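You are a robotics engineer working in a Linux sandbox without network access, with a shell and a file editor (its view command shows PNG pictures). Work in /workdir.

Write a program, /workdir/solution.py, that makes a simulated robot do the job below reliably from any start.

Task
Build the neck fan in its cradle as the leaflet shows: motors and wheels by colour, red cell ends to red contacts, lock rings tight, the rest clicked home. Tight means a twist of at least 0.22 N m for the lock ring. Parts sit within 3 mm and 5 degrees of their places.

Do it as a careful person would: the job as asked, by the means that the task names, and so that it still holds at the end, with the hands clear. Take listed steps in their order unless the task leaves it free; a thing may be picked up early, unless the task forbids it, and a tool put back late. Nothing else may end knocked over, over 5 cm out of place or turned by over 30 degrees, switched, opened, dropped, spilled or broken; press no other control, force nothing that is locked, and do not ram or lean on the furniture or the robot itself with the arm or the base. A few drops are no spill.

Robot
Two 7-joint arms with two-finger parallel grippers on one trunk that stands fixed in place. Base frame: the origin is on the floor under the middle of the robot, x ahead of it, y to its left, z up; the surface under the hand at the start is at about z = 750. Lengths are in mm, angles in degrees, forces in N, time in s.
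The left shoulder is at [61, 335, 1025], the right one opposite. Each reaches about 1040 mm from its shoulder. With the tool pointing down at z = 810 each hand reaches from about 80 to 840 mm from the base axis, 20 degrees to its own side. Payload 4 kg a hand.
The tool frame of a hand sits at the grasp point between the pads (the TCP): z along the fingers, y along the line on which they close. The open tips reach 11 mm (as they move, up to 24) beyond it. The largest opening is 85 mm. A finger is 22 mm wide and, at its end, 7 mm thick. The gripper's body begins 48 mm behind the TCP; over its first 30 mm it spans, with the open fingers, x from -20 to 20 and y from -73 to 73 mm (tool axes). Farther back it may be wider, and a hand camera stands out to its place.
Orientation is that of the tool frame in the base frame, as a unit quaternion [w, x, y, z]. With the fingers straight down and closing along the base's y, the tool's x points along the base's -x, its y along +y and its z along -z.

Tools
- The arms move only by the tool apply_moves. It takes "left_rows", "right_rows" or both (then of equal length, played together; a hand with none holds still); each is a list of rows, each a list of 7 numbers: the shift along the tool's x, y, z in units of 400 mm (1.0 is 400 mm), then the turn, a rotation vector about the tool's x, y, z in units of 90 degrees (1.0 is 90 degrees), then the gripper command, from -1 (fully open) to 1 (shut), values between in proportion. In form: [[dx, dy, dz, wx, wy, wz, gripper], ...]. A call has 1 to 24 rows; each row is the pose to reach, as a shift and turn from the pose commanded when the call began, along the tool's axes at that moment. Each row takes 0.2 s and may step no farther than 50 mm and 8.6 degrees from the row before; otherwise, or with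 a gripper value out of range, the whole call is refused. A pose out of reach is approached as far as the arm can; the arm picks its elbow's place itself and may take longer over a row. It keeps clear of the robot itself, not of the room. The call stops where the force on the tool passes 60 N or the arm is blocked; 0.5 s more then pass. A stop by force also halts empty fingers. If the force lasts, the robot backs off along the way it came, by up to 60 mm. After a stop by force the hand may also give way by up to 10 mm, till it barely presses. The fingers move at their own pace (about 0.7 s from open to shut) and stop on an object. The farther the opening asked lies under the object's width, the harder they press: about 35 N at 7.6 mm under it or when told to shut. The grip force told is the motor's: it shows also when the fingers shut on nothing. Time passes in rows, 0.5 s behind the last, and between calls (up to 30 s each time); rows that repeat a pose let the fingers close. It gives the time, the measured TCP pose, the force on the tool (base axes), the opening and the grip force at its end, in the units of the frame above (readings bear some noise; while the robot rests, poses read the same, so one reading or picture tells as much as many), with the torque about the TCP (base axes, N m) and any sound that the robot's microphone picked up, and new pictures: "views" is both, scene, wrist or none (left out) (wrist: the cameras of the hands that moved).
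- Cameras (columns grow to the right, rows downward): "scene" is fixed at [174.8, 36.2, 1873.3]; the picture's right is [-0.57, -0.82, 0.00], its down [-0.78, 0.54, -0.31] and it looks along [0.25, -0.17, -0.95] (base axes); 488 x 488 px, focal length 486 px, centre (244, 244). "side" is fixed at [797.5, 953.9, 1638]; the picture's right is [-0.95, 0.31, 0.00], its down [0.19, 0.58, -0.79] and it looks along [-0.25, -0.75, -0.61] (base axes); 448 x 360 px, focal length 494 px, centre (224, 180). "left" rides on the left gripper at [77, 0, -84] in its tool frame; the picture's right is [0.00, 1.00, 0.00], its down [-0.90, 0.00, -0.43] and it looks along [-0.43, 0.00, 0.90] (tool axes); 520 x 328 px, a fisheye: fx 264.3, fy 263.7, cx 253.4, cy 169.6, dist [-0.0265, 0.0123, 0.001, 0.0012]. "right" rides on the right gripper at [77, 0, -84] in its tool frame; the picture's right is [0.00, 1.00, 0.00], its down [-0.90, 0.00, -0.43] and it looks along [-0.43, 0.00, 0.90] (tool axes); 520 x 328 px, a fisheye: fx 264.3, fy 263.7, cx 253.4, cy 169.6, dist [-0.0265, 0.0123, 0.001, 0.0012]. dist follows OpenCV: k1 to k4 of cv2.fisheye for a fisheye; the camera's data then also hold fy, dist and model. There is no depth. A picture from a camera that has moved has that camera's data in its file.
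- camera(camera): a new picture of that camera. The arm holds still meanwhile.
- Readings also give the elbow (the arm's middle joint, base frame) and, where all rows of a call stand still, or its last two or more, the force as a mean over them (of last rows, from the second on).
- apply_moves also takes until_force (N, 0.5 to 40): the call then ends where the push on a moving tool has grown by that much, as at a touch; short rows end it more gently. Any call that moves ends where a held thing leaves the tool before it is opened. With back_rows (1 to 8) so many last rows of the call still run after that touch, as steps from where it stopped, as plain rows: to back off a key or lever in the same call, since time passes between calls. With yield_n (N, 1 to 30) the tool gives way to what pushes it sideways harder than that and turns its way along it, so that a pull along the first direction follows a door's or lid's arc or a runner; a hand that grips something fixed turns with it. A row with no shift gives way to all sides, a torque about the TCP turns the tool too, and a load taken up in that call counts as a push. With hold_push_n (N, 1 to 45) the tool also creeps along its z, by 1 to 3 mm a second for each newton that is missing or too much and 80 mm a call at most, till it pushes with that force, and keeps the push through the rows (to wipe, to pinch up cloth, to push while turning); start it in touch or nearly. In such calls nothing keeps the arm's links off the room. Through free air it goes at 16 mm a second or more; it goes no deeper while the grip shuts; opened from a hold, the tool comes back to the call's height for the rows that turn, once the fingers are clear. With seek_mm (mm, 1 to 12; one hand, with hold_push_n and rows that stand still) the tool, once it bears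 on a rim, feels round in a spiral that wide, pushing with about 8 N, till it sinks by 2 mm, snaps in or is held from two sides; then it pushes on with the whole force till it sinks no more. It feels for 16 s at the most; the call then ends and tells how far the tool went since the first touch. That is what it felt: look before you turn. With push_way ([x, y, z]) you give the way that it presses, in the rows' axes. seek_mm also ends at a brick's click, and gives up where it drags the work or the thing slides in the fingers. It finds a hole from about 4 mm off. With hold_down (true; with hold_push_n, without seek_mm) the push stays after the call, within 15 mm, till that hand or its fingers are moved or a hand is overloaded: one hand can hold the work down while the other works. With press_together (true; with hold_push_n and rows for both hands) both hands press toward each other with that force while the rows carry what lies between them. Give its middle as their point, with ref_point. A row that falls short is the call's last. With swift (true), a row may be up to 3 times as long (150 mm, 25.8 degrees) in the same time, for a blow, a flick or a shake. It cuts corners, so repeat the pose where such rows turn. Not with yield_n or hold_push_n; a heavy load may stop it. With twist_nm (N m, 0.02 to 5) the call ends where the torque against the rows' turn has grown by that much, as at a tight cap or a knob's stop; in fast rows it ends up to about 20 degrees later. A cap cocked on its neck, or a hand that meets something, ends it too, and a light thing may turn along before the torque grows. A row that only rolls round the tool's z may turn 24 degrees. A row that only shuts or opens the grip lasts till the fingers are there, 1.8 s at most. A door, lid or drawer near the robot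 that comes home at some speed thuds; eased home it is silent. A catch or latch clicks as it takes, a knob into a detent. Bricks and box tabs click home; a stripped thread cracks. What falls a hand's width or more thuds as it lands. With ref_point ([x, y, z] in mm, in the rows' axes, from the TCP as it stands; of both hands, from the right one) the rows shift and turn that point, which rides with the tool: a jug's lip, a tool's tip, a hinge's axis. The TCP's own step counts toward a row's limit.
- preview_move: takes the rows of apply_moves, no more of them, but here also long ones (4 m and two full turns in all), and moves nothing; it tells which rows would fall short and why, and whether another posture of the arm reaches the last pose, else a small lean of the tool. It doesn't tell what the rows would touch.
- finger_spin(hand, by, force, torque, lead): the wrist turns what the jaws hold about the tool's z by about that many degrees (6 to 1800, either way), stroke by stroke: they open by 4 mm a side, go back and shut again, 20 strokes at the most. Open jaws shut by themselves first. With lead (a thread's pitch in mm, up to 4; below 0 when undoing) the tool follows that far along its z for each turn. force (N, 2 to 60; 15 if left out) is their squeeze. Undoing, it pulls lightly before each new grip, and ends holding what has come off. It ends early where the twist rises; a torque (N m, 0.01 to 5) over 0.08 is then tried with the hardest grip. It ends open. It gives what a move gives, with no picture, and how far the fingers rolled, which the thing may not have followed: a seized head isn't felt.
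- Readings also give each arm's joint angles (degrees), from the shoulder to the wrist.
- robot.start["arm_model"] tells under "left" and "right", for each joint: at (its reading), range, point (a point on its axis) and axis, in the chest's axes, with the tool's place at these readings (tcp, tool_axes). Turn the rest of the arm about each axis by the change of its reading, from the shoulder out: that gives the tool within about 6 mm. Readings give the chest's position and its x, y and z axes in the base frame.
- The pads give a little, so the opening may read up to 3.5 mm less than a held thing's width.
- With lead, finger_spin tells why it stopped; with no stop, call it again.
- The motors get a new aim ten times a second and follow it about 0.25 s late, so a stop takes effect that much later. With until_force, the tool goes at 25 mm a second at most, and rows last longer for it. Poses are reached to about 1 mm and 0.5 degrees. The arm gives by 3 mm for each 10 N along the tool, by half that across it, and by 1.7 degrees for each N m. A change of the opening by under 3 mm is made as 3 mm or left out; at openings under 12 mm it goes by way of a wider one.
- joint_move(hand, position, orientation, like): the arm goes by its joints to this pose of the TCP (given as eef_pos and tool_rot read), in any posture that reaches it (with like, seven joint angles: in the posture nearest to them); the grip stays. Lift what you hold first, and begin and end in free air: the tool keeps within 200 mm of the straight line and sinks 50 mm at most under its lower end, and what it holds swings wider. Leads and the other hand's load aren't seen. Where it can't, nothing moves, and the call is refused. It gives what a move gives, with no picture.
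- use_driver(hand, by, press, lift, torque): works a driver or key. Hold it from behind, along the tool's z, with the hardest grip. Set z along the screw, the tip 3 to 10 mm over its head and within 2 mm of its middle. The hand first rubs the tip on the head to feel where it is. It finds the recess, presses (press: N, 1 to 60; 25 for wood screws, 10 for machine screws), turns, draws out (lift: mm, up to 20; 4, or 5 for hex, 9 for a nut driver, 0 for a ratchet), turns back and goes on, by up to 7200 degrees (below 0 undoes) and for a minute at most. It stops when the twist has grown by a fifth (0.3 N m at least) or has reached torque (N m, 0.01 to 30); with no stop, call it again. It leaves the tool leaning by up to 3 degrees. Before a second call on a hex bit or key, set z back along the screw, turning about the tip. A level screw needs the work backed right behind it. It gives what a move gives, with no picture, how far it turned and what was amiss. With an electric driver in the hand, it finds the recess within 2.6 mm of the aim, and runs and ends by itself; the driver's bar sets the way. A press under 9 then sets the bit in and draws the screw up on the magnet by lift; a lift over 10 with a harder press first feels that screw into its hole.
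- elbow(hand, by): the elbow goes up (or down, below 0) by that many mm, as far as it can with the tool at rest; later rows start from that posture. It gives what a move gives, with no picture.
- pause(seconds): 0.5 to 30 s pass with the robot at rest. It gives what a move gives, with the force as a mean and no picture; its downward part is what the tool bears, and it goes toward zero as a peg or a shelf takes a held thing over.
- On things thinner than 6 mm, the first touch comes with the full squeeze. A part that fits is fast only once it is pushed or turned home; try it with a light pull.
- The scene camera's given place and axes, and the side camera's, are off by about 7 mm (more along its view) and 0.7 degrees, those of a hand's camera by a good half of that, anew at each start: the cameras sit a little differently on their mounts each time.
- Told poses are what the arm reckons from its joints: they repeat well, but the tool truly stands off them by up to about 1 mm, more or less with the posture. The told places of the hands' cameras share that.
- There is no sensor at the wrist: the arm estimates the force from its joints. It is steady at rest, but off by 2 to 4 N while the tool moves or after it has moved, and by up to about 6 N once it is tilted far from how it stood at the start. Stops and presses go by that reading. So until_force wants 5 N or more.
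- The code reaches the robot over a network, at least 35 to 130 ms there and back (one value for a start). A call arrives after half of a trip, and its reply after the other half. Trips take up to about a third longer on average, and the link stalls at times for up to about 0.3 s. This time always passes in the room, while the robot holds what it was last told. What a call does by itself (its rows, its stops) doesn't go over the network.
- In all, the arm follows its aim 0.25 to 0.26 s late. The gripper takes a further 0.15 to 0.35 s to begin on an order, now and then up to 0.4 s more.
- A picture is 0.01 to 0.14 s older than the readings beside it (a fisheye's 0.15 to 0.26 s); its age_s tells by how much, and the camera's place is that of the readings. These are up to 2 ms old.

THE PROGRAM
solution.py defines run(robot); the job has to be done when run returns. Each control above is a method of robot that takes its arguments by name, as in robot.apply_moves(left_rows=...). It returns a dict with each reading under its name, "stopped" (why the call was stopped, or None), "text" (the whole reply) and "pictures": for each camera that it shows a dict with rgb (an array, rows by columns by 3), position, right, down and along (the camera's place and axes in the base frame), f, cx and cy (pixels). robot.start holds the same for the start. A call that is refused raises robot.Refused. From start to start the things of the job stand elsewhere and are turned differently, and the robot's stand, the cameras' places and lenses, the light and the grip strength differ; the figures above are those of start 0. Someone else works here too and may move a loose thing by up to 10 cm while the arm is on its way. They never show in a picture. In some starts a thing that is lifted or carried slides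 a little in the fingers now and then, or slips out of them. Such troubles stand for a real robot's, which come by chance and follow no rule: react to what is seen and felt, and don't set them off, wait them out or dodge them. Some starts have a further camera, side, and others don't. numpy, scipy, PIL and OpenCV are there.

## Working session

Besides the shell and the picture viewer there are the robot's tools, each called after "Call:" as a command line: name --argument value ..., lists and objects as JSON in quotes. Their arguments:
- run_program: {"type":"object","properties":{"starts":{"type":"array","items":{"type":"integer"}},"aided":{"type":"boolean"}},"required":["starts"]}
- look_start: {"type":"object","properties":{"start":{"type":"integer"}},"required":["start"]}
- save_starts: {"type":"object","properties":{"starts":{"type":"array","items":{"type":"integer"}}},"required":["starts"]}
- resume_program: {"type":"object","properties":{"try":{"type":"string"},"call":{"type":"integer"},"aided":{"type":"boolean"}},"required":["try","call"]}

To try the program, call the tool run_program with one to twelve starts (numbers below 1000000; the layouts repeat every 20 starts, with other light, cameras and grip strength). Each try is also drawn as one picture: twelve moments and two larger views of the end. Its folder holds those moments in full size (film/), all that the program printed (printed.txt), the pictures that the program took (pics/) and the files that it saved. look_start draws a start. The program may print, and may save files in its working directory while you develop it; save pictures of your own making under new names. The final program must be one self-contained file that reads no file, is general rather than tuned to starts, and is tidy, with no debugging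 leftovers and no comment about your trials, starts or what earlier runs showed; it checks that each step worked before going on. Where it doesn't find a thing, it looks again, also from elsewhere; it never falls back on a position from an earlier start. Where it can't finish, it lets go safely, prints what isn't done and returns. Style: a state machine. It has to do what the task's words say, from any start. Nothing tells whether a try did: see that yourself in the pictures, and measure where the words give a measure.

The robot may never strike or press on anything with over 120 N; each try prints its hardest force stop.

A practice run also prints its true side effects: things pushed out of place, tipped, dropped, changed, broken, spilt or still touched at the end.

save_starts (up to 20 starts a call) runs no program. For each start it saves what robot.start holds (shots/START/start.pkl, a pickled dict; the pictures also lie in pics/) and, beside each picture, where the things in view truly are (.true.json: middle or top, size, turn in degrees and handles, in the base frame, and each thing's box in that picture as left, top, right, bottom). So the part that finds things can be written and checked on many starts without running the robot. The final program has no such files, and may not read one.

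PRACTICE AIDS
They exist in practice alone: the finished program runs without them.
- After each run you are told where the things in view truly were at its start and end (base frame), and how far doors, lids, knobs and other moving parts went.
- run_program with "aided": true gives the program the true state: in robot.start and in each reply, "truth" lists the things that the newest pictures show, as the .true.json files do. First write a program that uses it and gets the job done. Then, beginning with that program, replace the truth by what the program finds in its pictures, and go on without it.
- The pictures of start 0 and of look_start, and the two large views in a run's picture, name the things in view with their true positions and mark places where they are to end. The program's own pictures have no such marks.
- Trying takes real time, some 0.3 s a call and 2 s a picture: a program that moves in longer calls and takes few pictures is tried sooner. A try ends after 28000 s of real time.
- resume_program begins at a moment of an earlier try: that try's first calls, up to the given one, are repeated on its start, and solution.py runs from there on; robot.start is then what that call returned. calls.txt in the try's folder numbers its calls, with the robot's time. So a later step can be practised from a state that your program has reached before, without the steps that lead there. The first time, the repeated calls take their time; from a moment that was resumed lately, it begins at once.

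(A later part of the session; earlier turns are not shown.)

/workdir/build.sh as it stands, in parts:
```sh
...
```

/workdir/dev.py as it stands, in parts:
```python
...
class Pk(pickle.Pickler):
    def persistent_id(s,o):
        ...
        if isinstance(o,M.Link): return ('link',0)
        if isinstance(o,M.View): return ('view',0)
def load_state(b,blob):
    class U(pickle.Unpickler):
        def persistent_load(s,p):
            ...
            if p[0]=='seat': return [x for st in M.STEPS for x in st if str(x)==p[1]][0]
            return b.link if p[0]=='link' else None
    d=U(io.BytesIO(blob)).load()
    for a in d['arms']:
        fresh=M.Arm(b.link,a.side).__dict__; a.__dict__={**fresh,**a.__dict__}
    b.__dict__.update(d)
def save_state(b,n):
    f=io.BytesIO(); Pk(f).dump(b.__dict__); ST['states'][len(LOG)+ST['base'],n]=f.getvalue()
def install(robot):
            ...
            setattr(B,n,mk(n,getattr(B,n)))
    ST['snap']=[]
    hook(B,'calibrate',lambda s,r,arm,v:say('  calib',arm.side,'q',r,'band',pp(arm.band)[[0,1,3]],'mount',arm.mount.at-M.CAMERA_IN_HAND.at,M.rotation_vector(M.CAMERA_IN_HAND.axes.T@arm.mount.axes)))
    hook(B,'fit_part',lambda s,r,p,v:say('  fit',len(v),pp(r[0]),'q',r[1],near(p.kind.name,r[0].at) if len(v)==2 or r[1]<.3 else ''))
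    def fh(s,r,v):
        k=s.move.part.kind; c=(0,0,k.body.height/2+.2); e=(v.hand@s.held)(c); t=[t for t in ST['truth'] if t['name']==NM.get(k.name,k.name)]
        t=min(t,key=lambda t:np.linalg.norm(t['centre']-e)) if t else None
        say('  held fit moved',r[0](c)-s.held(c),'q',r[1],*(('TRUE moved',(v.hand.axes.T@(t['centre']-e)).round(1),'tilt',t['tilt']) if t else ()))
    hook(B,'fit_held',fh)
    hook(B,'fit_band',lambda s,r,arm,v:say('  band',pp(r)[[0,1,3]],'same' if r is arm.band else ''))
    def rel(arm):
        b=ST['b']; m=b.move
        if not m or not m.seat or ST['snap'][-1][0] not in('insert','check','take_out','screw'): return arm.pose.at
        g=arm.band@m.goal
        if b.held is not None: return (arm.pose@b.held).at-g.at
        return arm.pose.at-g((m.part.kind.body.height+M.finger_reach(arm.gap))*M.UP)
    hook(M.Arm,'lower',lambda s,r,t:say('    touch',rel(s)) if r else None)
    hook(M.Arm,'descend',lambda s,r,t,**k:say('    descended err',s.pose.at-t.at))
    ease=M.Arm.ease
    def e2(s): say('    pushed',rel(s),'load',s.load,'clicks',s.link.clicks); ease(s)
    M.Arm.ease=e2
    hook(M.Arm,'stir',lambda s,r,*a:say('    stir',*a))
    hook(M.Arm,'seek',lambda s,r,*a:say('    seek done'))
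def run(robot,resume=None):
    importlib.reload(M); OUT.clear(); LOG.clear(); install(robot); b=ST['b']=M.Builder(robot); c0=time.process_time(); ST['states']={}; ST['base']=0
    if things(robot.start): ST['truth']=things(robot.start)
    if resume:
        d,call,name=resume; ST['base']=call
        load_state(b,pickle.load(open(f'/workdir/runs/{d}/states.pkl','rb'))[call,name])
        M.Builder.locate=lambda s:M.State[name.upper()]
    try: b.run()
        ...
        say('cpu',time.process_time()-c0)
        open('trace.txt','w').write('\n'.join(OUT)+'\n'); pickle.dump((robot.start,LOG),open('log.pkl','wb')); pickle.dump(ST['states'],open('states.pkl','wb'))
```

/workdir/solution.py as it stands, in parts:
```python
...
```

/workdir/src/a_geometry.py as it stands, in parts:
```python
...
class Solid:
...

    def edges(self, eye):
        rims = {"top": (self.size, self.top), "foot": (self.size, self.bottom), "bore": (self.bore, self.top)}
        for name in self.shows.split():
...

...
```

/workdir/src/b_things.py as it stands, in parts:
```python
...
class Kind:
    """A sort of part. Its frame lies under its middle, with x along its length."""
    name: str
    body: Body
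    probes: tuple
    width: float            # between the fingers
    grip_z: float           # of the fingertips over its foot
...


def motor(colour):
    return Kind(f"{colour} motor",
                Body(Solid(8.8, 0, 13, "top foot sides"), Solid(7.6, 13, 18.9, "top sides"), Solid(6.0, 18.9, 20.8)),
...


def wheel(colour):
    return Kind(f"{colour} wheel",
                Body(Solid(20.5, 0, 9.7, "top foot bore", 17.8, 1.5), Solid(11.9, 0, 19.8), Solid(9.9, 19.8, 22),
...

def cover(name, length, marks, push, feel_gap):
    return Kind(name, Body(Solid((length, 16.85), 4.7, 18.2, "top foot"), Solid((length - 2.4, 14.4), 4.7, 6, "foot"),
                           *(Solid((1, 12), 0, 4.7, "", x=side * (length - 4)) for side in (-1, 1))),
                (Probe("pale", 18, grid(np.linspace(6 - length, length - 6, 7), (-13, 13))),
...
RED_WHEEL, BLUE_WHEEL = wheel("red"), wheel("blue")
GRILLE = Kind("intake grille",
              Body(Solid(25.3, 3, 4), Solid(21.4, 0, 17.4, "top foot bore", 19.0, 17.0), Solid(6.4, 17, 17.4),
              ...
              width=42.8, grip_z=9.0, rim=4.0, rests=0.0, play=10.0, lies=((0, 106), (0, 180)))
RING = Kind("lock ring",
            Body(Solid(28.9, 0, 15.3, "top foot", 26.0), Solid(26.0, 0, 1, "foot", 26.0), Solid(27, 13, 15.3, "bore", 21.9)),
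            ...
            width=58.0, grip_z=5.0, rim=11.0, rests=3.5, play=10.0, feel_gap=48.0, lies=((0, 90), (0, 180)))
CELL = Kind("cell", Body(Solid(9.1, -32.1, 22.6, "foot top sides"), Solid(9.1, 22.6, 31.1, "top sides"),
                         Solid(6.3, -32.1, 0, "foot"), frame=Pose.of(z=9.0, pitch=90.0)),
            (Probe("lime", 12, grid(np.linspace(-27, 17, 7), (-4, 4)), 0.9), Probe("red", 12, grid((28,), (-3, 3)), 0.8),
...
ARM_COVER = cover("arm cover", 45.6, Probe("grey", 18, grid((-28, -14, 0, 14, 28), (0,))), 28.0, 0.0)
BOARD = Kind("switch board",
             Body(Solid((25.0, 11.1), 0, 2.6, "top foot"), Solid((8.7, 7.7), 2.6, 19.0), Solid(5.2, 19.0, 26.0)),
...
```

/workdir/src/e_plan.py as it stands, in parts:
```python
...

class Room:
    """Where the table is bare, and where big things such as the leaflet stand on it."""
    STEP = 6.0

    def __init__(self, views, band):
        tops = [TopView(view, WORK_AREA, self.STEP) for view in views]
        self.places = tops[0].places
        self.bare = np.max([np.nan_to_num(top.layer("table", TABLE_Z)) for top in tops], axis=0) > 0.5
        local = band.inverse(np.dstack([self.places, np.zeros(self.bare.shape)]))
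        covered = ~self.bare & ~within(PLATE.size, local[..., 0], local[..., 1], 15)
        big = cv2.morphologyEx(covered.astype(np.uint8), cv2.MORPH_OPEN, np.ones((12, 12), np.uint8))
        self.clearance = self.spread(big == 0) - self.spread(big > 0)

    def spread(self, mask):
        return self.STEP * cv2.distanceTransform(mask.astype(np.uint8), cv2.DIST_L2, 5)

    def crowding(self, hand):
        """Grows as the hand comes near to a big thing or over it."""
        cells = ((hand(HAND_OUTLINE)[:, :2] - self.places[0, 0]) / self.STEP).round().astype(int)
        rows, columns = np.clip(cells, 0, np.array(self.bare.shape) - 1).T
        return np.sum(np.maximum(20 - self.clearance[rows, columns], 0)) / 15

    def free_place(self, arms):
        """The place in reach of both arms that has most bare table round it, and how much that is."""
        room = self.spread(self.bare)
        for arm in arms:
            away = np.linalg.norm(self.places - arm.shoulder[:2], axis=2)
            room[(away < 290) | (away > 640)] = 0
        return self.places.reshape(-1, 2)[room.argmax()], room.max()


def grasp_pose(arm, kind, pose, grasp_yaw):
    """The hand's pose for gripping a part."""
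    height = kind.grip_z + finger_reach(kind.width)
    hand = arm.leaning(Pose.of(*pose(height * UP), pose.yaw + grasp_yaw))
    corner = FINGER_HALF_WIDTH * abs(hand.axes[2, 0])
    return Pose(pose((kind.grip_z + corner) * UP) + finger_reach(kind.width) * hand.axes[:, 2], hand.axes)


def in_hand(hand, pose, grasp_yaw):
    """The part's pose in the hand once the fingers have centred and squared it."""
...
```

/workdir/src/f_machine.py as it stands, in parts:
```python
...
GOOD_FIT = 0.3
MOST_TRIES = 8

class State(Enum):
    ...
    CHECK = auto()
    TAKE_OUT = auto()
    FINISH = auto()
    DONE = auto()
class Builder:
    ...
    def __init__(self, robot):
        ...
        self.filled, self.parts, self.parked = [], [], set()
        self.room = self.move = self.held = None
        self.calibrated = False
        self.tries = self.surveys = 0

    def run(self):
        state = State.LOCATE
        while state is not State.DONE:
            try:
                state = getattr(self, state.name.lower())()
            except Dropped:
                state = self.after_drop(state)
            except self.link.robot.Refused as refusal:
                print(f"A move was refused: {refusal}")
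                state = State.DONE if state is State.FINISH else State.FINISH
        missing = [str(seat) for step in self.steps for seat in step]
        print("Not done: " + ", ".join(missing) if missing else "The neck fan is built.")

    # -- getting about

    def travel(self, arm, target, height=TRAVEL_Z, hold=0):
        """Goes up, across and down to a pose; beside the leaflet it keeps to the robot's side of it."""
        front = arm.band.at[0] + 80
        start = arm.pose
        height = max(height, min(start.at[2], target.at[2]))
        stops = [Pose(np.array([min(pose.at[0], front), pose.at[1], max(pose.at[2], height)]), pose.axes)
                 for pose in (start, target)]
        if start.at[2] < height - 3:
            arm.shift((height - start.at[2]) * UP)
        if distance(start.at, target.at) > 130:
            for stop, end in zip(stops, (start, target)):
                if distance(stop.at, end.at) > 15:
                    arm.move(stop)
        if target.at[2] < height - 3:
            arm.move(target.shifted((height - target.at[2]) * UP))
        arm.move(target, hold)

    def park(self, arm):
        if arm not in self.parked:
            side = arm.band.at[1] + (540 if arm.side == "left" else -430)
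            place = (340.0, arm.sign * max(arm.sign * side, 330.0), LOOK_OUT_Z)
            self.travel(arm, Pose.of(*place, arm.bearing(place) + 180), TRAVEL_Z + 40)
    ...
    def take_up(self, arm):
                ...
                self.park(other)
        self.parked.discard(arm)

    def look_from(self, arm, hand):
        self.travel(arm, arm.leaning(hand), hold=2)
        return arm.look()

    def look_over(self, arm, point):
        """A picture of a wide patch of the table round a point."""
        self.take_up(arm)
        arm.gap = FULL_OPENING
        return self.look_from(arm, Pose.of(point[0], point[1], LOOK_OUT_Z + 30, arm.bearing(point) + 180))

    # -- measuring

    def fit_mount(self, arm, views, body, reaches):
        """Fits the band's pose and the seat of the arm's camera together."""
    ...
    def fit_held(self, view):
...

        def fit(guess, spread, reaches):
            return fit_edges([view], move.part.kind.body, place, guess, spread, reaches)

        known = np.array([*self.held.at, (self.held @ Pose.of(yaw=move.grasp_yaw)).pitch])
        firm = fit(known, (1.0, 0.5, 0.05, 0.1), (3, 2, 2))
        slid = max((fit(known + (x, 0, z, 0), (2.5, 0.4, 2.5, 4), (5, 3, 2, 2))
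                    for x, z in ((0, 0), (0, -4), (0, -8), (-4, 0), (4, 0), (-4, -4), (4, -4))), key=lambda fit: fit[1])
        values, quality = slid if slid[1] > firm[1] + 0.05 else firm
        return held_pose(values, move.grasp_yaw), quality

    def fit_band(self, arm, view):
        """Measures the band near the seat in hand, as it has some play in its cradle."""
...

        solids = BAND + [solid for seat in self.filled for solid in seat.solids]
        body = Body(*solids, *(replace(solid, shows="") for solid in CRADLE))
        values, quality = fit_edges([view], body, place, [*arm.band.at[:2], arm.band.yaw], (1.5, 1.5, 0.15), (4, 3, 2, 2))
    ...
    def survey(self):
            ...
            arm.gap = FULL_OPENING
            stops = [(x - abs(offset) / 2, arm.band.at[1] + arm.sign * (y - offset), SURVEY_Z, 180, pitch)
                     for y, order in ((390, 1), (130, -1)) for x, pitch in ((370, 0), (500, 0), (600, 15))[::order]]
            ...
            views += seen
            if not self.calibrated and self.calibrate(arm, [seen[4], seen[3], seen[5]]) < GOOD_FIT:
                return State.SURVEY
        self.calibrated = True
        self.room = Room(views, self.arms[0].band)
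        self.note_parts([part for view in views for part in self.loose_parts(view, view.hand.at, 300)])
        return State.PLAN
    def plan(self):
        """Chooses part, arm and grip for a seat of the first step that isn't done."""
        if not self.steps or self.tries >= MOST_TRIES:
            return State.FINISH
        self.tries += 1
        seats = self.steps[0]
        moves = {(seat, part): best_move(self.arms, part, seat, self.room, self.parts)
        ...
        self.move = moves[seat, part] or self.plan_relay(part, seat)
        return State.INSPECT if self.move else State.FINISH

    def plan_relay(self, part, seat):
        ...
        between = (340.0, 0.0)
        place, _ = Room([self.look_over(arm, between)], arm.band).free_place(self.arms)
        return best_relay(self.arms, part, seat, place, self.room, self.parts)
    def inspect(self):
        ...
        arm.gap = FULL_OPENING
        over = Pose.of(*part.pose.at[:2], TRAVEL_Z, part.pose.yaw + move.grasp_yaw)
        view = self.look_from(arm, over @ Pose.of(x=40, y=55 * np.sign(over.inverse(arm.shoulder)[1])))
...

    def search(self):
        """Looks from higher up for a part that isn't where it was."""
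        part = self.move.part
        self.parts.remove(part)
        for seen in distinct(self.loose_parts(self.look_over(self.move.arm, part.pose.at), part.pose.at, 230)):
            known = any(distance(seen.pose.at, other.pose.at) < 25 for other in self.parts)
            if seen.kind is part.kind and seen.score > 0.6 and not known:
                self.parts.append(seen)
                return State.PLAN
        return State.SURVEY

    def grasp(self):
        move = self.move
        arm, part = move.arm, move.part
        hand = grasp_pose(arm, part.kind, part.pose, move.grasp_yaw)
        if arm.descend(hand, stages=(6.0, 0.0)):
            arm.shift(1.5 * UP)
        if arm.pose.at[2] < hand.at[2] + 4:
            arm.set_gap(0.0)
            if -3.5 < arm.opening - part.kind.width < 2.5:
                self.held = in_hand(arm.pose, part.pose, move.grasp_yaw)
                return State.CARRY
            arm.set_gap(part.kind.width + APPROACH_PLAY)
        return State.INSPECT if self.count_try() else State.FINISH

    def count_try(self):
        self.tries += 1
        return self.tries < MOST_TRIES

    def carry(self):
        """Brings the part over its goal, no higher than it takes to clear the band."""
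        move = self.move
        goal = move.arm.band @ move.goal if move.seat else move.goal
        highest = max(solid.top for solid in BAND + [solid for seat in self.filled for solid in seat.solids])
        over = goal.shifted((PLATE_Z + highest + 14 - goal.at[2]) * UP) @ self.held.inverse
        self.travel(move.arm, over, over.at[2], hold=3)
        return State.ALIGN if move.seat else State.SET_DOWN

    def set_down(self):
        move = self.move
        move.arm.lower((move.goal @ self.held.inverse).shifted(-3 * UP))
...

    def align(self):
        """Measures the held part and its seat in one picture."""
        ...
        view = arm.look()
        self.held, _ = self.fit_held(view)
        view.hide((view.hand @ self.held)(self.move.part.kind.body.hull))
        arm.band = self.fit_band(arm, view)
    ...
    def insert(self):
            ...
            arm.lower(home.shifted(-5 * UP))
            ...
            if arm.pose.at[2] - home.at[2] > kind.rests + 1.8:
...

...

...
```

View /workdir/v/a.png

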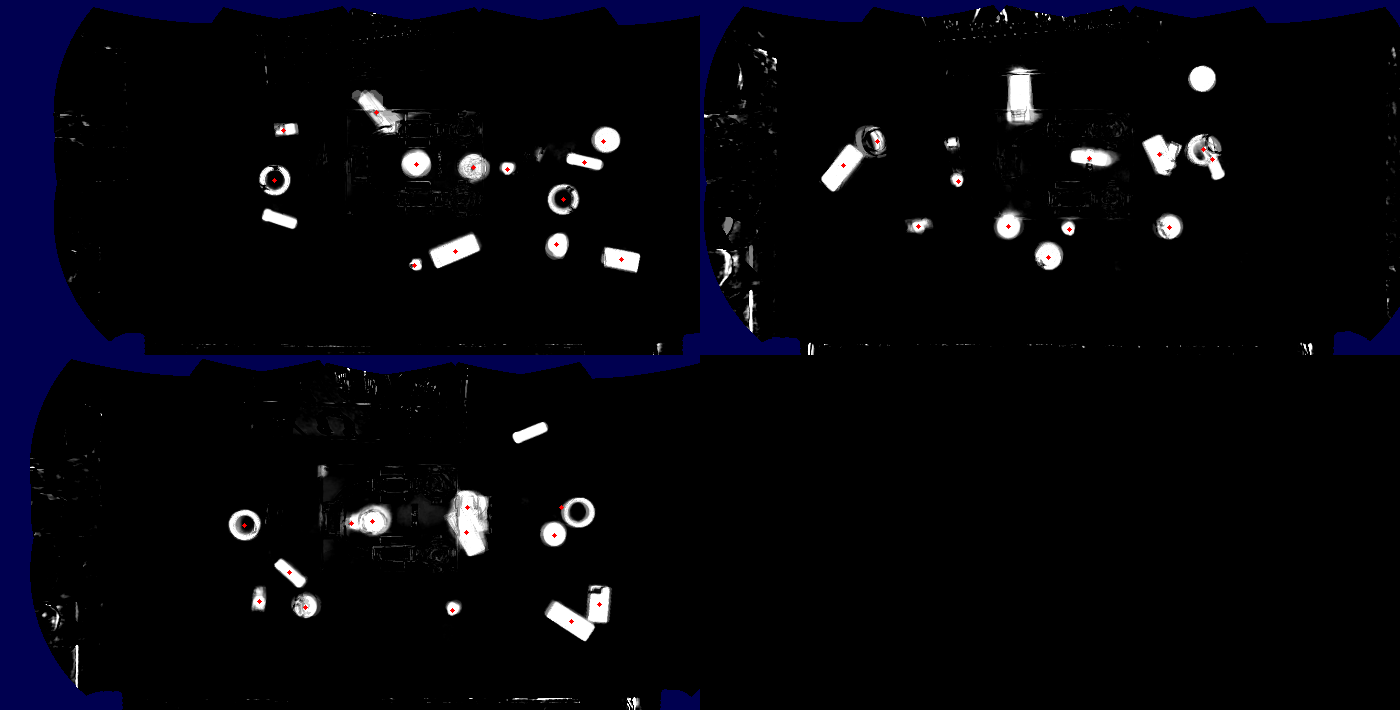

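```bash
cd /workdir
python - <<'E'
def sub(f,a,b,n=1):
    s=open(f).read(); assert s.count(a)>=1,(f,a); open(f,'w').write(s.replace(a,b,n))
A,B,C,D,E_,F=['src/'+n for n in 'a_geometry.py b_things.py c_vision.py d_arm.py e_plan.py f_machine.py'.split()]
sub(A,'''    def edges(self, eye):
        rims =''','''    def height_at(self, points):
        x, y = points[..., 0] - self.x, points[..., 1] - self.y
        hollow = self.bore is not None and within(self.bore, x, y)
        return np.where(within(self.size, x, y), np.where(hollow, self.floor, self.top), -np.inf)

    def edges(self, eye):
        rims =''')
sub(B,'''    name: str
    body: Body
''','''    name: str
    colour: str
    body: Body
''')
sub(B,'Kind(f"{colour} motor",','Kind(f"{colour} motor", colour,')
sub(B,'Kind(f"{colour} wheel",','Kind(f"{colour} wheel", colour,')
sub(B,'''Kind(name, Body(Solid((length, 16.85), 4.7, 18.2, "top foot"), Solid((length - 2.4, 14.4), 4.7, 6, "foot"),
                           *(Solid''','''Kind(name, "grey",
                Body(Solid((length, 16.85), 4.7, 18.2, "top foot"), Solid((length - 2.4, 14.4), 4.7, 6, "foot"),
                     *(Solid''')
sub(B,'Kind("intake grille",','Kind("intake grille", "grey",')
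sub(B,'Kind("lock ring",','Kind("lock ring", "grey",')
sub(B,'''Kind("cell", Body(Solid(9.1, -32.1, 22.6, "foot top sides"), Solid(9.1, 22.6, 31.1, "top sides"),
                         Solid''','''Kind("cell", "lime",
            Body(Solid(9.1, -32.1, 22.6, "foot top sides"), Solid(9.1, 22.6, 31.1, "top sides"),
                 Solid''')
sub(B,'Kind("switch board",','Kind("switch board", "dark",')
open(C,'a').write('''def colour_share(kind, views, pose):
    """How much of a part that is supposed at a pose shows the colour of its kind."""
    inward = kind.body.height / 2 * UP - kind.body.hull
    points = pose(kind.body.hull + 3 * inward / np.linalg.norm(inward, axis=1, keepdims=True))
    return mean_of([view.colour_at(kind.colour, view.project(points)[None]) for view in views], 0.0).mean()


def mean_of(layers, unseen):
    """The mean of layers that are NaN where they show nothing."""
    count = np.isfinite(layers).sum(axis=0)
    return np.where(count > 0, np.nansum(layers, axis=0) / np.maximum(count, 1), unseen)


def new_things(views, earlier_views):
    """The middles of things that earlier pictures from the same places didn't show, the largest first."""
    layers = []
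    for view, earlier in zip(views, earlier_views):
        top = TopView(view, WORK_AREA)
        near = np.linalg.norm(top.places - view.camera.at[:2], axis=2) < 330
        layers.append(np.where(near, top.news(TopView(earlier, WORK_AREA), TABLE_Z + 12), np.nan))
    blobs = (mean_of(layers, 0.0) > 0.6).astype(np.uint8)
    cv2.drawContours(blobs, cv2.findContours(blobs, cv2.RETR_EXTERNAL, cv2.CHAIN_APPROX_NONE)[0], -1, 1, cv2.FILLED)
    count, labels = cv2.connectedComponents(cv2.morphologyEx(blobs, cv2.MORPH_OPEN, np.ones((3, 3), np.uint8)))
    things = sorted((top.places[labels == label] for label in range(1, count)), key=len, reverse=True)
    return [(thing.min(axis=0) + thing.max(axis=0)) / 2 for thing in things if len(thing) > 25]


''')
s=open(E_).read()
i=s.index('class Room:'); j=s.index('def grasp_pose')
s=s[:i]+'''class Room:
    """A map of the table: the cradle, small things, and big ones such as the leaflet."""
    STEP = 3.0

    def __init__(self, views, band, solids):
        tops = [TopView(view, WORK_AREA, self.STEP) for view in views]
        self.places = tops[0].places
        local = band.inverse(np.dstack([self.places, np.zeros(self.places.shape[:2])]))
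        self.ground = np.maximum(PLATE_Z + np.max([solid.height_at(local) for solid in solids], axis=0), TABLE_Z)
        covered = mean_of([top.layer("not table", TABLE_Z + 10) for top in tops], 1.0) > 0.4
        self.small = covered & ~within(PLATE.size, local[..., 0], local[..., 1], 4)
        hidden = np.max([np.nan_to_num(top.layer("table", TABLE_Z)) for top in tops], axis=0) < 0.5
        hidden &= ~within(PLATE.size, local[..., 0], local[..., 1], 15)
        self.big = cv2.morphologyEx(hidden.astype(np.uint8), cv2.MORPH_OPEN, np.ones((23, 23), np.uint8)) > 0
        self.clearance = self.spread(~self.big) - self.spread(self.big)

    def spread(self, mask):
        return self.STEP * cv2.distanceTransform(mask.astype(np.uint8), cv2.DIST_L2, 5)

    def cells(self, points):
        cells = ((points[:, :2] - self.places[0, 0]) / self.STEP).round().astype(int)
        return tuple(np.clip(cells, 0, np.array(self.ground.shape) - 1).T)

    def leave_out(self, part):
        """Takes a part off the map."""
        footprint = np.zeros(self.ground.shape, np.uint8)
        corners = np.column_stack(self.cells(part.pose(part.kind.body.hull))[::-1]).astype(np.int32)
        cv2.fillConvexPoly(footprint, cv2.convexHull(corners), 1)
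        self.small &= self.spread(footprint == 0) > 9

    def clash(self, points):
        """Grows with how deep the points would lie in things other than the table."""
        cells = self.cells(points)
        heights = np.select([self.big[cells], self.small[cells]], [TABLE_Z + 120, TABLE_Z + 22], self.ground[cells])
        return np.sum(np.clip(heights + 2 - points[:, 2], 0, 20) * (heights > TABLE_Z)) / 10

    def crowding(self, hand):
        """Grows as the hand comes near to a big thing or over it."""
        return np.sum(np.maximum(20 - self.clearance[self.cells(hand(HAND_OUTLINE))], 0)) / 15

    def free_place(self, arms):
        """The place in reach of both arms that has most bare table round it."""
        room = self.spread(~self.small & (self.ground == TABLE_Z))
        for arm in arms:
            away = np.linalg.norm(self.places - arm.shoulder[:2], axis=2)
            room[(away < 290) | (away > 640)] = 0
        return self.places.reshape(-1, 2)[room.argmax()]


'''+s[j:]
s=s.rstrip('\n')+'''


# A fallen part is first laid where there is room, and the right way round. There it is gripped
# with the hand leaning to one side and let go with the hand leaning to the other.
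GRIP_LEAN, LAY_LEAN, ROLL_LEAN = 52.0, 72.0, 40.0
TURNING_TWIST = 270.0
SHIFT_COST = 8.0
HAND_POINTS = np.vstack([at_height(grid((-20, 20), (-73, -40, 0, 40, 73)), 48)]
                        + [at_height(grid((-86, 0, 53), (-45, -22, 0, 22, 45)), z) for z in (84, 110, 135)]
                        + [at_height(outline(60.0, 30)[0], z) for z in range(170, 380, 30)])


@dataclass(eq=False)
class Rescue:
    """A way to bring a fallen part nearer to standing upright on the bare table."""
    cost: float
    arm: Arm
    grip: Pose
    width: float
    release: Pose           # of the hand; its height is settled once the part is held


def finger_points(width, play):
    return at_height(grid((-11, 0, 11), np.outer((-1, 1), (width + play) / 2 + np.array([0, 7])).ravel()),
                     -finger_reach(width))


def grip_across(arm, part, yaw, pitch=0.0):
    """The hand's pose and the part's width, for a grip on a part in whatever way it lies."""
    kind, hull = part.kind, part.pose(part.kind.body.hull)
    axes = arm.leaning(Pose.of(*hull.mean(axis=0) + 15 * UP, yaw, pitch)).axes
    across = hull @ turn(z=yaw)[:, 1]
    if part.pose.tilt < 30:
        width, tips = kind.width, part.pose(kind.grip_z * UP)
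    else:
        sides = [hull[np.abs(across - side) < 0.6].mean(axis=0) for side in (across.min(), across.max())]
        width, tips = np.ptp(across), np.mean(sides, axis=0) - 5 * axes[:, 2]
    if width > FULL_OPENING - APPROACH_PLAY:
        return None, width
    hand = Pose(tips + finger_reach(width) * axes[:, 2], axes)
    lowest = hand(np.vstack([finger_points(width, 0.0), HAND_POINTS]))[:, 2].min()
    return hand.shifted(max(max(hull[:, 2].min(), TABLE_Z) + 2 - lowest, 0) * UP), width


def turning_cost(arm, place, yaw, room):
    """How badly a place suits for turning a part over."""
    if not 320 < distance(place, arm.shoulder) < 580 or -arm.sign * place[1] > 60:
        return math.inf
    over = Pose.of(*place[:2], TABLE_Z + 26, yaw)
    hands = over @ Pose.of(pitch=-GRIP_LEAN), over @ Pose.of(yaw=180, pitch=LAY_LEAN)
    landing = over(at_height(grid(range(-84, 61, 12), range(-54, 55, 12)), -10))
    return (sum(room.clash(hand(HAND_POINTS)) for hand in hands) + room.clash(landing) + room.crowding(over)
            + abs(distance(place, arm.shoulder) - 440) / 100)


def rescues(arm, part, room):
    """The ways in which an arm can turn a fallen part over where it lies, or else shift it."""
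    up, tilt = part.pose.axes[:, 2], part.pose.tilt
    if 30 < tilt < 150:
        front, turns = math.degrees(math.atan2(-up[1], -up[0])), (0, 180)
        if grip_across(arm, part, front)[0] is None:
            turns = (90, 270)
    else:
        front, turns = part.pose.yaw, (0, 180) if part.kind.period else turns_of(part.kind)
    place_cost, place = min(((turning_cost(arm, place, arm.bearing(place) + TURNING_TWIST, room), tuple(place))
                             for place in room.places[::6, ::6].reshape(-1, 2)))
    for offset in turns:
        grip, width = grip_across(arm, part, front + offset)
        if grip is None:
            continue
        release = Pose.of(*place, TABLE_Z, arm.bearing(place) + TURNING_TWIST - (180 if offset else 0))
        if turns[0] == 90:
            release = release @ Pose(np.zeros(3), turn(z=90) @ turn(x=ROLL_LEAN if offset == 90 else -ROLL_LEAN))
        cost = posture_cost(arm, grip, room) + room.clash(grip(finger_points(width, APPROACH_PLAY)))
        yield Rescue(cost + place_cost + SHIFT_COST, arm, grip, width, release)

        if (tilt >= 150 or (tilt > 30 and offset == 0)) and abs(arm.twist(grip) - TURNING_TWIST) < 18:
            lean = LAY_LEAN if tilt > 140 else LAY_LEAN - 10
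            grip, width = grip_across(arm, part, front + offset, -np.clip(tilt - lean, 0, GRIP_LEAN))
            middle = part.pose(part.kind.body.height / 2 * UP)
            yield Rescue(turning_cost(arm, middle, grip.yaw, room), arm, grip, width,
                         Pose.of(*grip.at[:2], TABLE_Z, grip.yaw + 180, lean))


'''
open(E_,'w').write(s)

s=open(F).read()
def rep(a,b):
    global s
    assert s.count(a)==1,(s.count(a),a); s=s.replace(a,b)
def swap(start,end,new):
    global s
    i=s.index(start); j=s.index(end,i); s=s[:i]+new+s[j:]
rep('MOST_TRIES = 8','MOST_SLIDE = 2.5\nMOST_TRIES = 14')
rep('    TAKE_OUT = auto()\n','    HUNT = auto()\n    IDENTIFY = auto()\n    RESCUE = auto()\n')
swap('        self.room = self.move = self.held = None','    def run(self)','''        self.first_views, self.leads = [], []
        self.room = self.arm = self.move = self.held = self.lost = None
        self.tries = self.surveys = 0

''')
rep('''            try:
                state = getattr(self, state.name.lower())()
''','''            try:
                if self.held is not None and self.arm.opening < self.move.part.kind.width - 5:
                    raise Dropped
                state = getattr(self, state.name.lower())()
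''')
rep('''        self.parked.discard(arm)

''','''        self.parked.discard(arm)
        self.arm = arm

''')
rep('''    def look_from(self, arm, hand):
        self.travel(arm, arm.leaning(hand), hold=2)
''','''    def rise(self, arm):
        arm.shift(max(TRAVEL_Z + 10 - arm.pose.at[2], 0) * UP)

    def look_from(self, arm, hand):
        self.take_up(arm)
        arm.gap = FULL_OPENING
        self.travel(arm, arm.leaning(hand), hold=2)
''')
rep('''        self.take_up(arm)
        arm.gap = FULL_OPENING
        return self.look_from(arm, Pose.of(point[0], point[1], LOOK_OUT_Z + 30, arm.bearing(point) + 180))

    # -- measuring

''','''        return self.look_from(arm, Pose.of(point[0], point[1], SURVEY_Z, arm.bearing(point) + 180))

    def look_round(self, point):
        """Close pictures of a point from three sides, by the arm that gets there best."""
        def cost(arm, hand):
            return min(posture_cost(arm, hand, self.room), 50) + distance(hand.at, point) / 40

        def vantage(arm, twist):
            over = Pose.of(*point[:2], TRAVEL_Z + 10, arm.bearing(point) + twist)
            toward = np.append((arm.shoulder - over.at)[:2], 0) / distance(arm.shoulder, point)
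            return min((arm.leaning(over.shifted(back * toward)) for back in (0, 40, 80, 120)),
                       key=lambda hand: cost(arm, hand))

        tours = {arm: [vantage(arm, twist) for twist in (120, 180, 240)] for arm in self.arms}
        arm = min(tours, key=lambda arm: sum(cost(arm, hand) for hand in tours[arm]))
        return [self.look_from(arm, hand) for hand in tours[arm] if cost(arm, hand) < 15]

    # -- measuring

    @property
    def built(self):
        """The solids of the band with all that has been fitted so far."""
        return BAND + [solid for seat in self.filled for solid in seat.solids]

''')
swap('        known = np.array([*self.held.at','    def fit_band','''        known = np.array([*self.held.at, (self.held @ Pose.of(yaw=move.grasp_yaw)).pitch])
        firm = fit(known, (1.0, 0.5, 0.05, 0.1))
        slid = max((fit(known + (0, 0, z, 0), (0.3, 0.4, 1.0, 1.0)) for z in np.arange(-9, 10, 1.5)),
                   key=lambda fit: fit[1])
        values, quality = slid if slid[1] > firm[1] + 0.08 else firm
        return held_pose(values, move.grasp_yaw), quality

''')
rep('''        def fit(guess, spread, reaches):
            return fit_edges([view], move.part.kind.body, place, guess, spread, reaches)
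''','''        def fit(guess, spread):
            return fit_edges([view], move.part.kind.body, place, guess, spread, (3, 2, 2))
''')
rep('''        solids = BAND + [solid for seat in self.filled for solid in seat.solids]
        body = Body(*solids, *(replace''','''        body = Body(*self.built, *(replace''')
rep('''            self.take_up(arm)
            arm.gap = FULL_OPENING
            stops = [(x - abs''','''            stops = [(x - abs''')
rep('if not self.calibrated and self.calibrate','if not self.first_views and self.calibrate')
rep('''        self.calibrated = True
        self.room = Room(views, self.arms[0].band)
''','''        self.first_views = self.first_views or views
        self.room = Room(views, self.arm.band, CRADLE + self.built)
''')
rep('''        if not self.steps or self.tries >= MOST_TRIES:
            return State.FINISH
        self.tries += 1
''','''        if not self.steps or not self.count_try():
            return State.FINISH
''')
rep('return State.INSPECT if self.move else State.FINISH','return State.INSPECT if self.move else self.lose(part)')
rep('place, _ = Room([self.look_over(arm, between)], arm.band).free_place(self.arms)','place = Room([self.look_over(arm, between)], arm.band, CRADLE).free_place(self.arms)')
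rep('''        self.take_up(arm)
        arm.gap = FULL_OPENING
        over = Pose.of(*part.pose.at[:2], TRAVEL_Z''','''        over = Pose.of(*part.pose.at[:2], TRAVEL_Z''')
swap('    def search(self):','    def align(self):','''    def search(self):
        """Looks from higher up for a part that isn't where it was."""
        part = self.move.part
        self.rise(self.arm)
        for seen in distinct(self.loose_parts(self.look_over(self.arm, part.pose.at), part.pose.at, 230)):
            if seen.kind is part.kind and seen.score > 0.6 and not self.is_known(seen.pose.at, part):
                if self.tries < 4 or distance(seen.pose.at, part.pose.at) > 20:
                    part.pose = seen.pose
                    return State.PLAN
        return self.lose(part)

    def is_known(self, point, but=None):
        return any(distance(point, part.pose.at) < 22 for part in self.parts if part is not but)

    def grasp(self):
        move = self.move
        arm, part = move.arm, move.part
        if self.pinch(grasp_pose(arm, part.kind, part.pose, move.grasp_yaw), part.kind.width, 4.0):
            self.held = in_hand(arm.pose, part.pose, move.grasp_yaw)
            return State.CARRY
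        return State.PLAN if self.tries < 3 else self.lose(part)

    def pinch(self, hand, width, short):
        """Comes down, to within `short` of a pose, and shuts the fingers. True if they hold something this wide."""
        arm, gap = self.arm, self.arm.gap
        if arm.descend(hand, stages=(6.0, 0.0)):
            arm.shift(1.5 * UP)
        if arm.pose.at[2] < hand.at[2] + short:
            arm.set_gap(0.0)
            if -short < arm.opening - width < 2.5:
                return True
            arm.set_gap(gap)
        self.rise(arm)
        return False

    def count_try(self):
        self.tries += 1
        return self.tries <= MOST_TRIES

    def carry(self):
        """Brings the part over its goal, no higher than it takes to clear the band."""
        move = self.move
        goal = move.arm.band @ move.goal if move.seat else move.goal
        highest = PLATE_Z + max(solid.top for solid in self.built)
        over = goal.shifted((highest + 14 - goal.at[2]) * UP) @ self.held.inverse
        self.travel(move.arm, over, over.at[2], hold=3)
        return State.ALIGN if move.seat else State.SET_DOWN

    def put_back(self):
        """Sends the held part back to where it lay, to be gripped anew."""
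        self.move = replace(self.move, goal=self.move.part.pose, seat=None)
        return State.CARRY

    def set_down(self):
        move = self.move
        move.arm.lower((move.goal @ self.held.inverse).shifted(-10 * UP))
        move.part.pose = move.goal
        self.let_go(APPROACH_PLAY)
        self.rise(move.arm)
        return State.PLAN

    def let_go(self, play):
        self.held = None
        self.arm.set_gap(self.move.part.kind.width + play)

''')
swap('        self.held, _ = self.fit_held(view)','        view.hide(','''        gripped = self.held
        self.held, quality = self.fit_held(view)
        if (np.linalg.norm(self.held.at - gripped.at) > MOST_SLIDE or quality < GOOD_FIT) and self.tries < 6:
            return self.put_back()
''')
swap('        if kind not in (RED_WHEEL, BLUE_WHEEL, CELL):','    def lay_in','''        gentle = kind in (RED_WHEEL, BLUE_WHEEL, CELL)      # pressed in the grip, these would wedge
        if not gentle and arm.pose.at[2] - home.at[2] > kind.rests + 1.8:
            arm.seek(4, 10)
        if self.link.clicks < 1 and arm.pose.at[2] - home.at[2] > (9.0 if gentle else kind.rests + 2.5):
            return self.put_back()
        if kind is RING:
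            return State.SCREW
        if kind.push and not gentle and self.link.clicks < 1:
            arm.press(kind.push)
        self.let_go(kind.play)
        return State.CHECK

''')
swap('        self.held = None\n        for _ in range(2):','    def finish(self):','''        self.held = None
        reply = self.link.call("finger_spin", hand=arm.side, by=1200, torque=RING_TORQUE, lead=RING_PITCH)
        rolled = float(re.search(r"fingers rolled: (-?[\\d.]+)", reply["text"])[1])
        tight = "twist" in (reply["stopped"] or "")
        if tight and rolled < 300:      # too soon, so it sits askew
            self.link.call("finger_spin", hand=arm.side, by=-rolled - 120, lead=-RING_PITCH)
        self.link.clicks = int(tight and rolled >= 300)
        arm.gap = 0.0
        self.let_go(RING.play)
        return State.CHECK

    def check(self):
        """Counts the part as fitted if it has clicked or come tight and stands at the right height."""
        move = self.move
        home = self.link.clicks >= 1 if move.part.kind.feel_gap is None else self.feel_home()
        self.rise(move.arm)
        if not home:
            return self.lose(move.part, (move.arm.band @ move.goal).at)
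        self.filled.append(move.seat)
        self.parts.remove(move.part)
        self.steps = [rest for step in self.steps if (rest := [seat for seat in step if seat is not move.seat])]
        self.tries = 0
        return State.PLAN

    def feel_home(self):
        """Feels the part's height with the fingertips, and presses it home if it isn't yet."""
        arm, kind = self.arm, self.move.part.kind
        top = (arm.band @ self.move.goal)((kind.body.height + finger_reach(kind.feel_gap)) * UP)
        top = Pose.of(*top, arm.pose.yaw)

        def excess():
            arm.lower(top.shifted(-4 * UP))
            return arm.pose.at[2] - top.at[2]

        arm.shift((top.at[2] + 16 - arm.pose.at[2]) * UP)
        arm.set_gap(kind.feel_gap)
        if arm.opening > kind.feel_gap + 4:
            self.let_go(kind.play)
            return False
        arm.move(top.shifted(11 * UP))
        proud = excess()
        for radius in (3.5, 4.5, 5.5) if kind is not RING else ():
            if kind.rests + 1.5 < proud < 10:
                arm.stir(radius)
                arm.move(top.shifted((proud + 2) * UP))
                proud = excess()
        if kind.push and (self.link.clicks < 1 or proud > 1.2) and -1.8 < proud < kind.rests + 1.5:
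            arm.press(kind.push + 4)
            proud = arm.pose.at[2] - top.at[2]
        return abs(proud) < 1.8 and (self.link.clicks >= 1 or kind is GRILLE or (kind.push and proud < 0.2))

    def after_drop(self, state):
        """Picks up the thread after the part has left the fingers."""
        if state is State.INSERT:
            self.let_go(self.move.part.kind.play)
            return State.CHECK
        self.held = None
        self.rise(self.arm)
        return self.lose(self.lost if state is State.RESCUE else self.move.part, self.arm.pose.at)

    def lose(self, part, *leads):
        """Strikes a part from the known ones, noting where it may be."""
        self.parts = [other for other in self.parts if other is not part]
        self.lost, self.leads = part, [*leads, part.pose(part.kind.body.height / 2 * UP)]
        return State.HUNT if self.count_try() else State.FINISH

    def hunt(self):
        """Looks for the lost part by taking the first pictures of the table again and comparing them."""
        views = [self.look_from(first.arm, first.hand) for first in self.first_views]
        self.room = Room(views, self.arm.band, CRADLE + self.built)
        for view, seat in itertools.product(views, self.filled):
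            view.hide((view.arm.band @ seat.pose)(seat.kind.body.hull))
        things = [thing for thing in new_things(views, self.first_views)
                  if self.room.clearance[self.room.cells(thing[None])] > -20 and not self.is_known(thing)]
        self.leads = things[:5] + self.leads
        return State.IDENTIFY

    def identify(self):
        """Looks closely at the next lead, to tell whether the lost part is there and how it lies."""
        if not self.leads:
            return State.SURVEY
        part, point = self.lost, self.leads.pop(0)[:2]
        views = self.look_round(point)
        if not views:
            return State.IDENTIFY
        heights = self.room.ground[self.room.cells(disc(30) + point)] - TABLE_Z
        pose, quality = fit_lie(part.kind, views, point, TABLE_Z + 8 * np.unique(np.append(heights / 8, 0).round()))
        if quality < 0.5 or colour_share(part.kind, views, pose) < 0.25 or self.is_known(pose.at):
            return State.IDENTIFY
        part.pose = pose
        self.room.leave_out(part)
        surround = pose(at_height(outline(part.kind.body.hull[:, :2].max(axis=0) + 14)[0], 0.0))
        standing = abs(pose.pitch if part.kind is CELL else pose.tilt) < 6 and abs(pose.at[2] - TABLE_Z) < 3
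        if standing and self.room.clash(surround) < 1 and any(grasps(arm, part, self.room, []) for arm in self.arms):
            part.pose = Pose.of(*pose.at[:2], TABLE_Z, pose.yaw)
            self.parts.append(part)
            return State.PLAN
        return State.RESCUE

    def rescue(self):
        """Turns the fallen part over, or lays it where there is room to do so."""
        part = self.lost
        ways = sorted((way for arm in self.arms for way in rescues(arm, part, self.room) if way.cost < math.inf),
                      key=lambda way: way.cost)
        for way in ways[:3]:
            arm = way.arm
            self.take_up(arm)
            arm.gap = way.width + APPROACH_PLAY
            self.stand_over(way.grip)
            arm.move(way.grip.shifted(40 * UP), hold=2)
            if self.pinch(way.grip, way.width, 8.0):
                self.lay_down(way, (arm.pose.inverse @ part.pose)(part.kind.body.hull))
                return self.lose(part, way.release.at)
            self.stand_over(way.grip)
            if way.grip.at[2] + 8 > self.lowest_reached:
                break
        return self.lose(part)

    def stand_over(self, hand):
        self.travel(self.arm, self.arm.leaning(Pose.of(*hand.at[:2], TRAVEL_Z + 15, hand.yaw)))

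    def lay_down(self, way, hull):
        """Carries a fallen part to its new place and lowers it until it, or nearly the hand, is on the table."""
        arm = way.arm
        self.stand_over(way.grip)
        self.stand_over(way.release)
        hand = way.release(np.vstack([finger_points(way.width, APPROACH_PLAY), HAND_POINTS]))
        release = way.release.shifted((TABLE_Z - min(way.release(hull)[:, 2].min() + 5, hand[:, 2].min() - 3)) * UP)
        arm.move(release.shifted(50 * UP))
        arm.lower(release)
        arm.set_gap(way.width + APPROACH_PLAY)
        self.stand_over(release)

''')
rep('''            self.stand_over(way.grip)
            if way.grip.at[2] + 8 > self.lowest_reached:
                break
''','''            self.stand_over(way.grip)
''')
rep('''            self.move.arm.lower(self.move.arm.pose.shifted(-90 * UP))''','''            self.arm.lower(self.arm.pose.shifted(-90 * UP))''')
open(F,'w').write(s)
E
./build.sh; python -c "import main"; python - <<'E'
import pickle
s,L=pickle.load(open('/workdir/runs/022_start31/log.pkl','rb'))
for e in L:
    if e[0]=='finger_spin': print(e[2]['stopped'],[k for k in e[2] if not k.startswith(('left','right'))]); break
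E
```

```text
the twist at the wrist rose to the torque asked for ['stopped', 'text', 'time_s', 'chest position', 'chest axes', 'fingers rolled', 'strokes', 'truth', 'pictures']
```

```bash
cd /workdir; python - <<'E'
def sub(f,a,b,n=1):
    s=open(f).read(); assert s.count(a)>=1,(f,a); open(f,'w').write(s.replace(a,b,n))
F='src/f_machine.py'
sub(F,'''        rolled = float(re.search(r"fingers rolled: (-?[\\d.]+)", reply["text"])[1])
        tight = "twist" in (reply["stopped"] or "")
''','''        tight, rolled = "twist" in (reply["stopped"] or ""), reply["fingers rolled"]
''')
D='dev.py'
sub(D,"        if isinstance(o,M.View): return ('view',0)\n","""        if isinstance(o,(M.View,M.Room)):
            if id(o) not in ST['big']: ST['big'][id(o)]=o
            return ('big',id(o))
""")
sub(D,"def load_state(b,blob):\n","def load_state(b,blob,big):\n    made={}\n")
sub(D,"            return b.link if p[0]=='link' else None\n","""            if p[0]=='big':
                if p[1] not in made:
                    o=big[p[1]]
                    if isinstance(o,tuple):
                        class L: readings=o[2]
                        o=M.View(M.Arm(L,o[0]),o[1]); o.rd=L.readings
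                    made[p[1]]=o
                return made[p[1]]
            return b.link if p[0]=='link' else None
""")
sub(D,"    b.__dict__.update(d)\n","    b.__dict__.update(d)\n    for v in b.first_views: v.arm=[a for a in b.arms if a.side==v.arm.side][0]\n")
sub(D,"    ST['snap']=[]\n","""    ST['snap']=[]
    hook(M.Arm,'look',lambda s,r:setattr(r,'rd',{k:v for k,v in s.link.readings.items() if k.startswith(('left','right'))}))
    def tru(k,p):
        return near(k.name,p)
    fl=M.fit_lie
    def fit_lie(k,V,p,floors):
        r=fl(k,V,p,floors); c=r[0]((0,0,k.body.height/2)); say('  lie at',np.round(p),len(V),'floors',np.array(floors),'->',c.round(1),'tilt',round(r[0].tilt),'q',r[1],'col',float(M.colour_share(k,V,r[0])),tru(k,c)); return r
    M.fit_lie=fit_lie
    hook(B,'hunt',lambda s,r:say('  leads',[np.round(l[:2]).tolist() for l in s.leads]))
    hook(B,'pinch',lambda s,r,h,w,sh:say('  pinch',r,'width',float(w),'opening',s.arm.opening) if not r or ST['snap'][-1][0]=='rescue' else None)
    ld=B.lay_down
    def lay_down(s,way,hull):
        say('  way',way.arm.side,'cost',float(way.cost),'grip',pp(way.grip).round(),'release',pp(way.release).round(),'tilt',round(way.release.tilt)); ld(s,way,hull)
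    B.lay_down=lay_down
    if ST.get('inject'):
        carry=B.carry; seen=set()
        def throw(s):
            m=s.move; rng=ST['rng']
            if m.seat is None or str(m.seat) in seen or not ST['inject'](m.seat,rng): return carry(s)
            seen.add(str(m.seat)); arm=m.arm; P=M.Pose; f=rng.uniform(.1,.8); p=(1-f)*m.part.pose.at[:2]+f*(arm.band@m.goal).at[:2]; p[0]=np.clip(p[0],380,600)
            on=M.within(M.PLATE.size,*arm.band.inverse((*p,0))[:2],130)
            pitch=rng.choice([-50,70,70,70]); z=(850 if on else 815)+rng.uniform(0,25); d=arm.bearing(p)+(100 if pitch>0 else 200); flick=rng.integers(2)
            say('   ! THROW at',p.round(),'pitch',pitch)
            arm.shift((880-arm.pose.at[2])*M.UP); arm.move(P.of(*p,900,d)); arm.move(P.of(*p,z,d,pitch)); arm.gap=85.; v=rng.uniform(-10,10,2)
            try: arm.play([P.of(*(p+v*i),z+4*i,d,pitch-np.sign(pitch)*22*max(0,i-2)*flick) for i in range(1,6)],swift=True)
            except M.Dropped: pass
            arm.move(P.of(*p,900,d)); raise M.Dropped
        B.carry=throw
""")
sub(D,"def run(robot,resume=None):\n    importlib.reload(M);","def run(robot,resume=None,inject=None,seed=0):\n    ST['inject']=inject; ST['rng']=np.random.default_rng(seed+int(abs(robot.start['left_eef_pos'][0])*10)); ST['big']={}\n    importlib.reload(M);")
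sub(D,"pickle.load(open(f'/workdir/runs/{d}/states.pkl','rb'))[call,name])","pickle.load(open(f'/workdir/runs/{d}/states.pkl','rb'))[call,name],pickle.load(open(f'/workdir/runs/{d}/big.pkl','rb')))")
sub(D,"pickle.dump(ST['states'],open('states.pkl','wb'))","pickle.dump(ST['states'],open('states.pkl','wb'))\n        pickle.dump({k:(o.arm.side,o.lens,o.rd) if isinstance(o,M.View) else o for k,o in ST['big'].items()},open('big.pkl','wb'))")
E
cat > res.sh <<'E'
#!/bin/sh
# res.sh [rundir call state] : writes the dev solution.py ; INJ='lambda seat,rng: ...' throws parts
cd /workdir; ./build.sh; R=None
if [ -n "$1" ]; then R="(\"$(basename runs/$1*)\",$2,\"$3\")"; fi
printf 'import sys\nsys.path.insert(0,"/workdir")\nimport importlib,dev\nimportlib.reload(dev)\ndef run(robot): dev.run(robot,%s,%s,%s)\n' "$R" "${INJ:-None}" "${SEED:-0}" > solution.py
E
INJ='lambda seat,rng: seat.where!="blue side"' ./res.sh; cat solution.py; df -h /workdir | tail -1; du -sh runs
```

```text
import sys
sys.path.insert(0,"/workdir")
import importlib,dev
importlib.reload(dev)
def run(robot): dev.run(robot,None,lambda seat,rng: seat.where!="blue side",0)
/dev/vda        252G  3.9G   78G   5% /
2.2G	runs
```

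Call:
run_program --starts '[32]' --aided true

```text
start 32: the program ran to its end; ended at 891 s after 657 calls; force stops 0; side effects: none; picture: runs/028_start32/film.png
truly, at the start (base frame, mm): intake grille middle [667.0, -244.0, 759.0], turned -118.0 degrees; intake grille middle [337.0, 34.0, 759.0], turned 12.0 degrees; red motor middle [308.0, -65.0, 761.0], turned 1.0 degrees; blue motor middle [478.0, 165.0, 761.0], turned -129.0 degrees; red blower wheel middle [412.0, -217.0, 761.0], turned -31.0 degrees; blue blower wheel middle [380.0, 175.0, 761.0], turned 119.0 degrees; lock ring middle [595.0, -335.0, 758.0], turned 14.0 degrees; lock ring middle [598.0, 344.0, 758.0], turned -112.0 degrees; battery cell middle [561.0, -238.0, 763.0], turned -114.0 degrees; battery cell middle [618.0, 197.0, 762.0], turned -83.0 degrees; arm cover middle [386.0, -141.0, 759.0], turned -71.0 degrees; arm cover middle [485.0, 455.0, 759.0], turned 122.0 degrees; switch board middle [419.0, 322.0, 764.0], turned 23.0 degrees; switch cover middle [364.0, -403.0, 759.0], turned -77.0 degrees; cell rest middle [561.0, -238.0, 754.0], turned -24.0 degrees; neck band middle [550.0, -29.0, 772.0], turned 0.0 degrees
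truly, at the end (base frame, mm): intake grille middle [618.0, -125.0, 792.0], turned -43.0 degrees; intake grille middle [184.0, 22.0, 55.0], turned 103.0 degrees; red motor middle [482.0, -125.0, 780.0], turned -16.0 degrees; blue motor middle [618.0, -125.0, 780.0], turned -113.0 degrees; red blower wheel middle [482.0, -125.0, 786.0], turned -36.0 degrees; blue blower wheel middle [618.0, -125.0, 786.0], turned 118.0 degrees; lock ring middle [595.0, -335.0, 758.0], turned 14.0 degrees; lock ring middle [598.0, 344.0, 758.0], turned -112.0 degrees; battery cell middle [561.0, -238.0, 763.0], turned -114.0 degrees; battery cell middle [618.0, 197.0, 762.0], turned -83.0 degrees; arm cover middle [386.0, -141.0, 759.0], turned -71.0 degrees; arm cover middle [485.0, 455.0, 759.0], turned 122.0 degrees; switch board middle [419.0, 322.0, 764.0], turned 23.0 degrees; switch cover middle [364.0, -403.0, 759.0], turned -77.0 degrees; cell rest middle [561.0, -238.0, 754.0], turned -24.0 degrees
Not done: intake grille (red side), lock ring (red side), lock ring (blue side), cell (red side), cell (blue side), arm cover (red side), arm cover (blue side), switch board (nape), switch cover (nape)
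```

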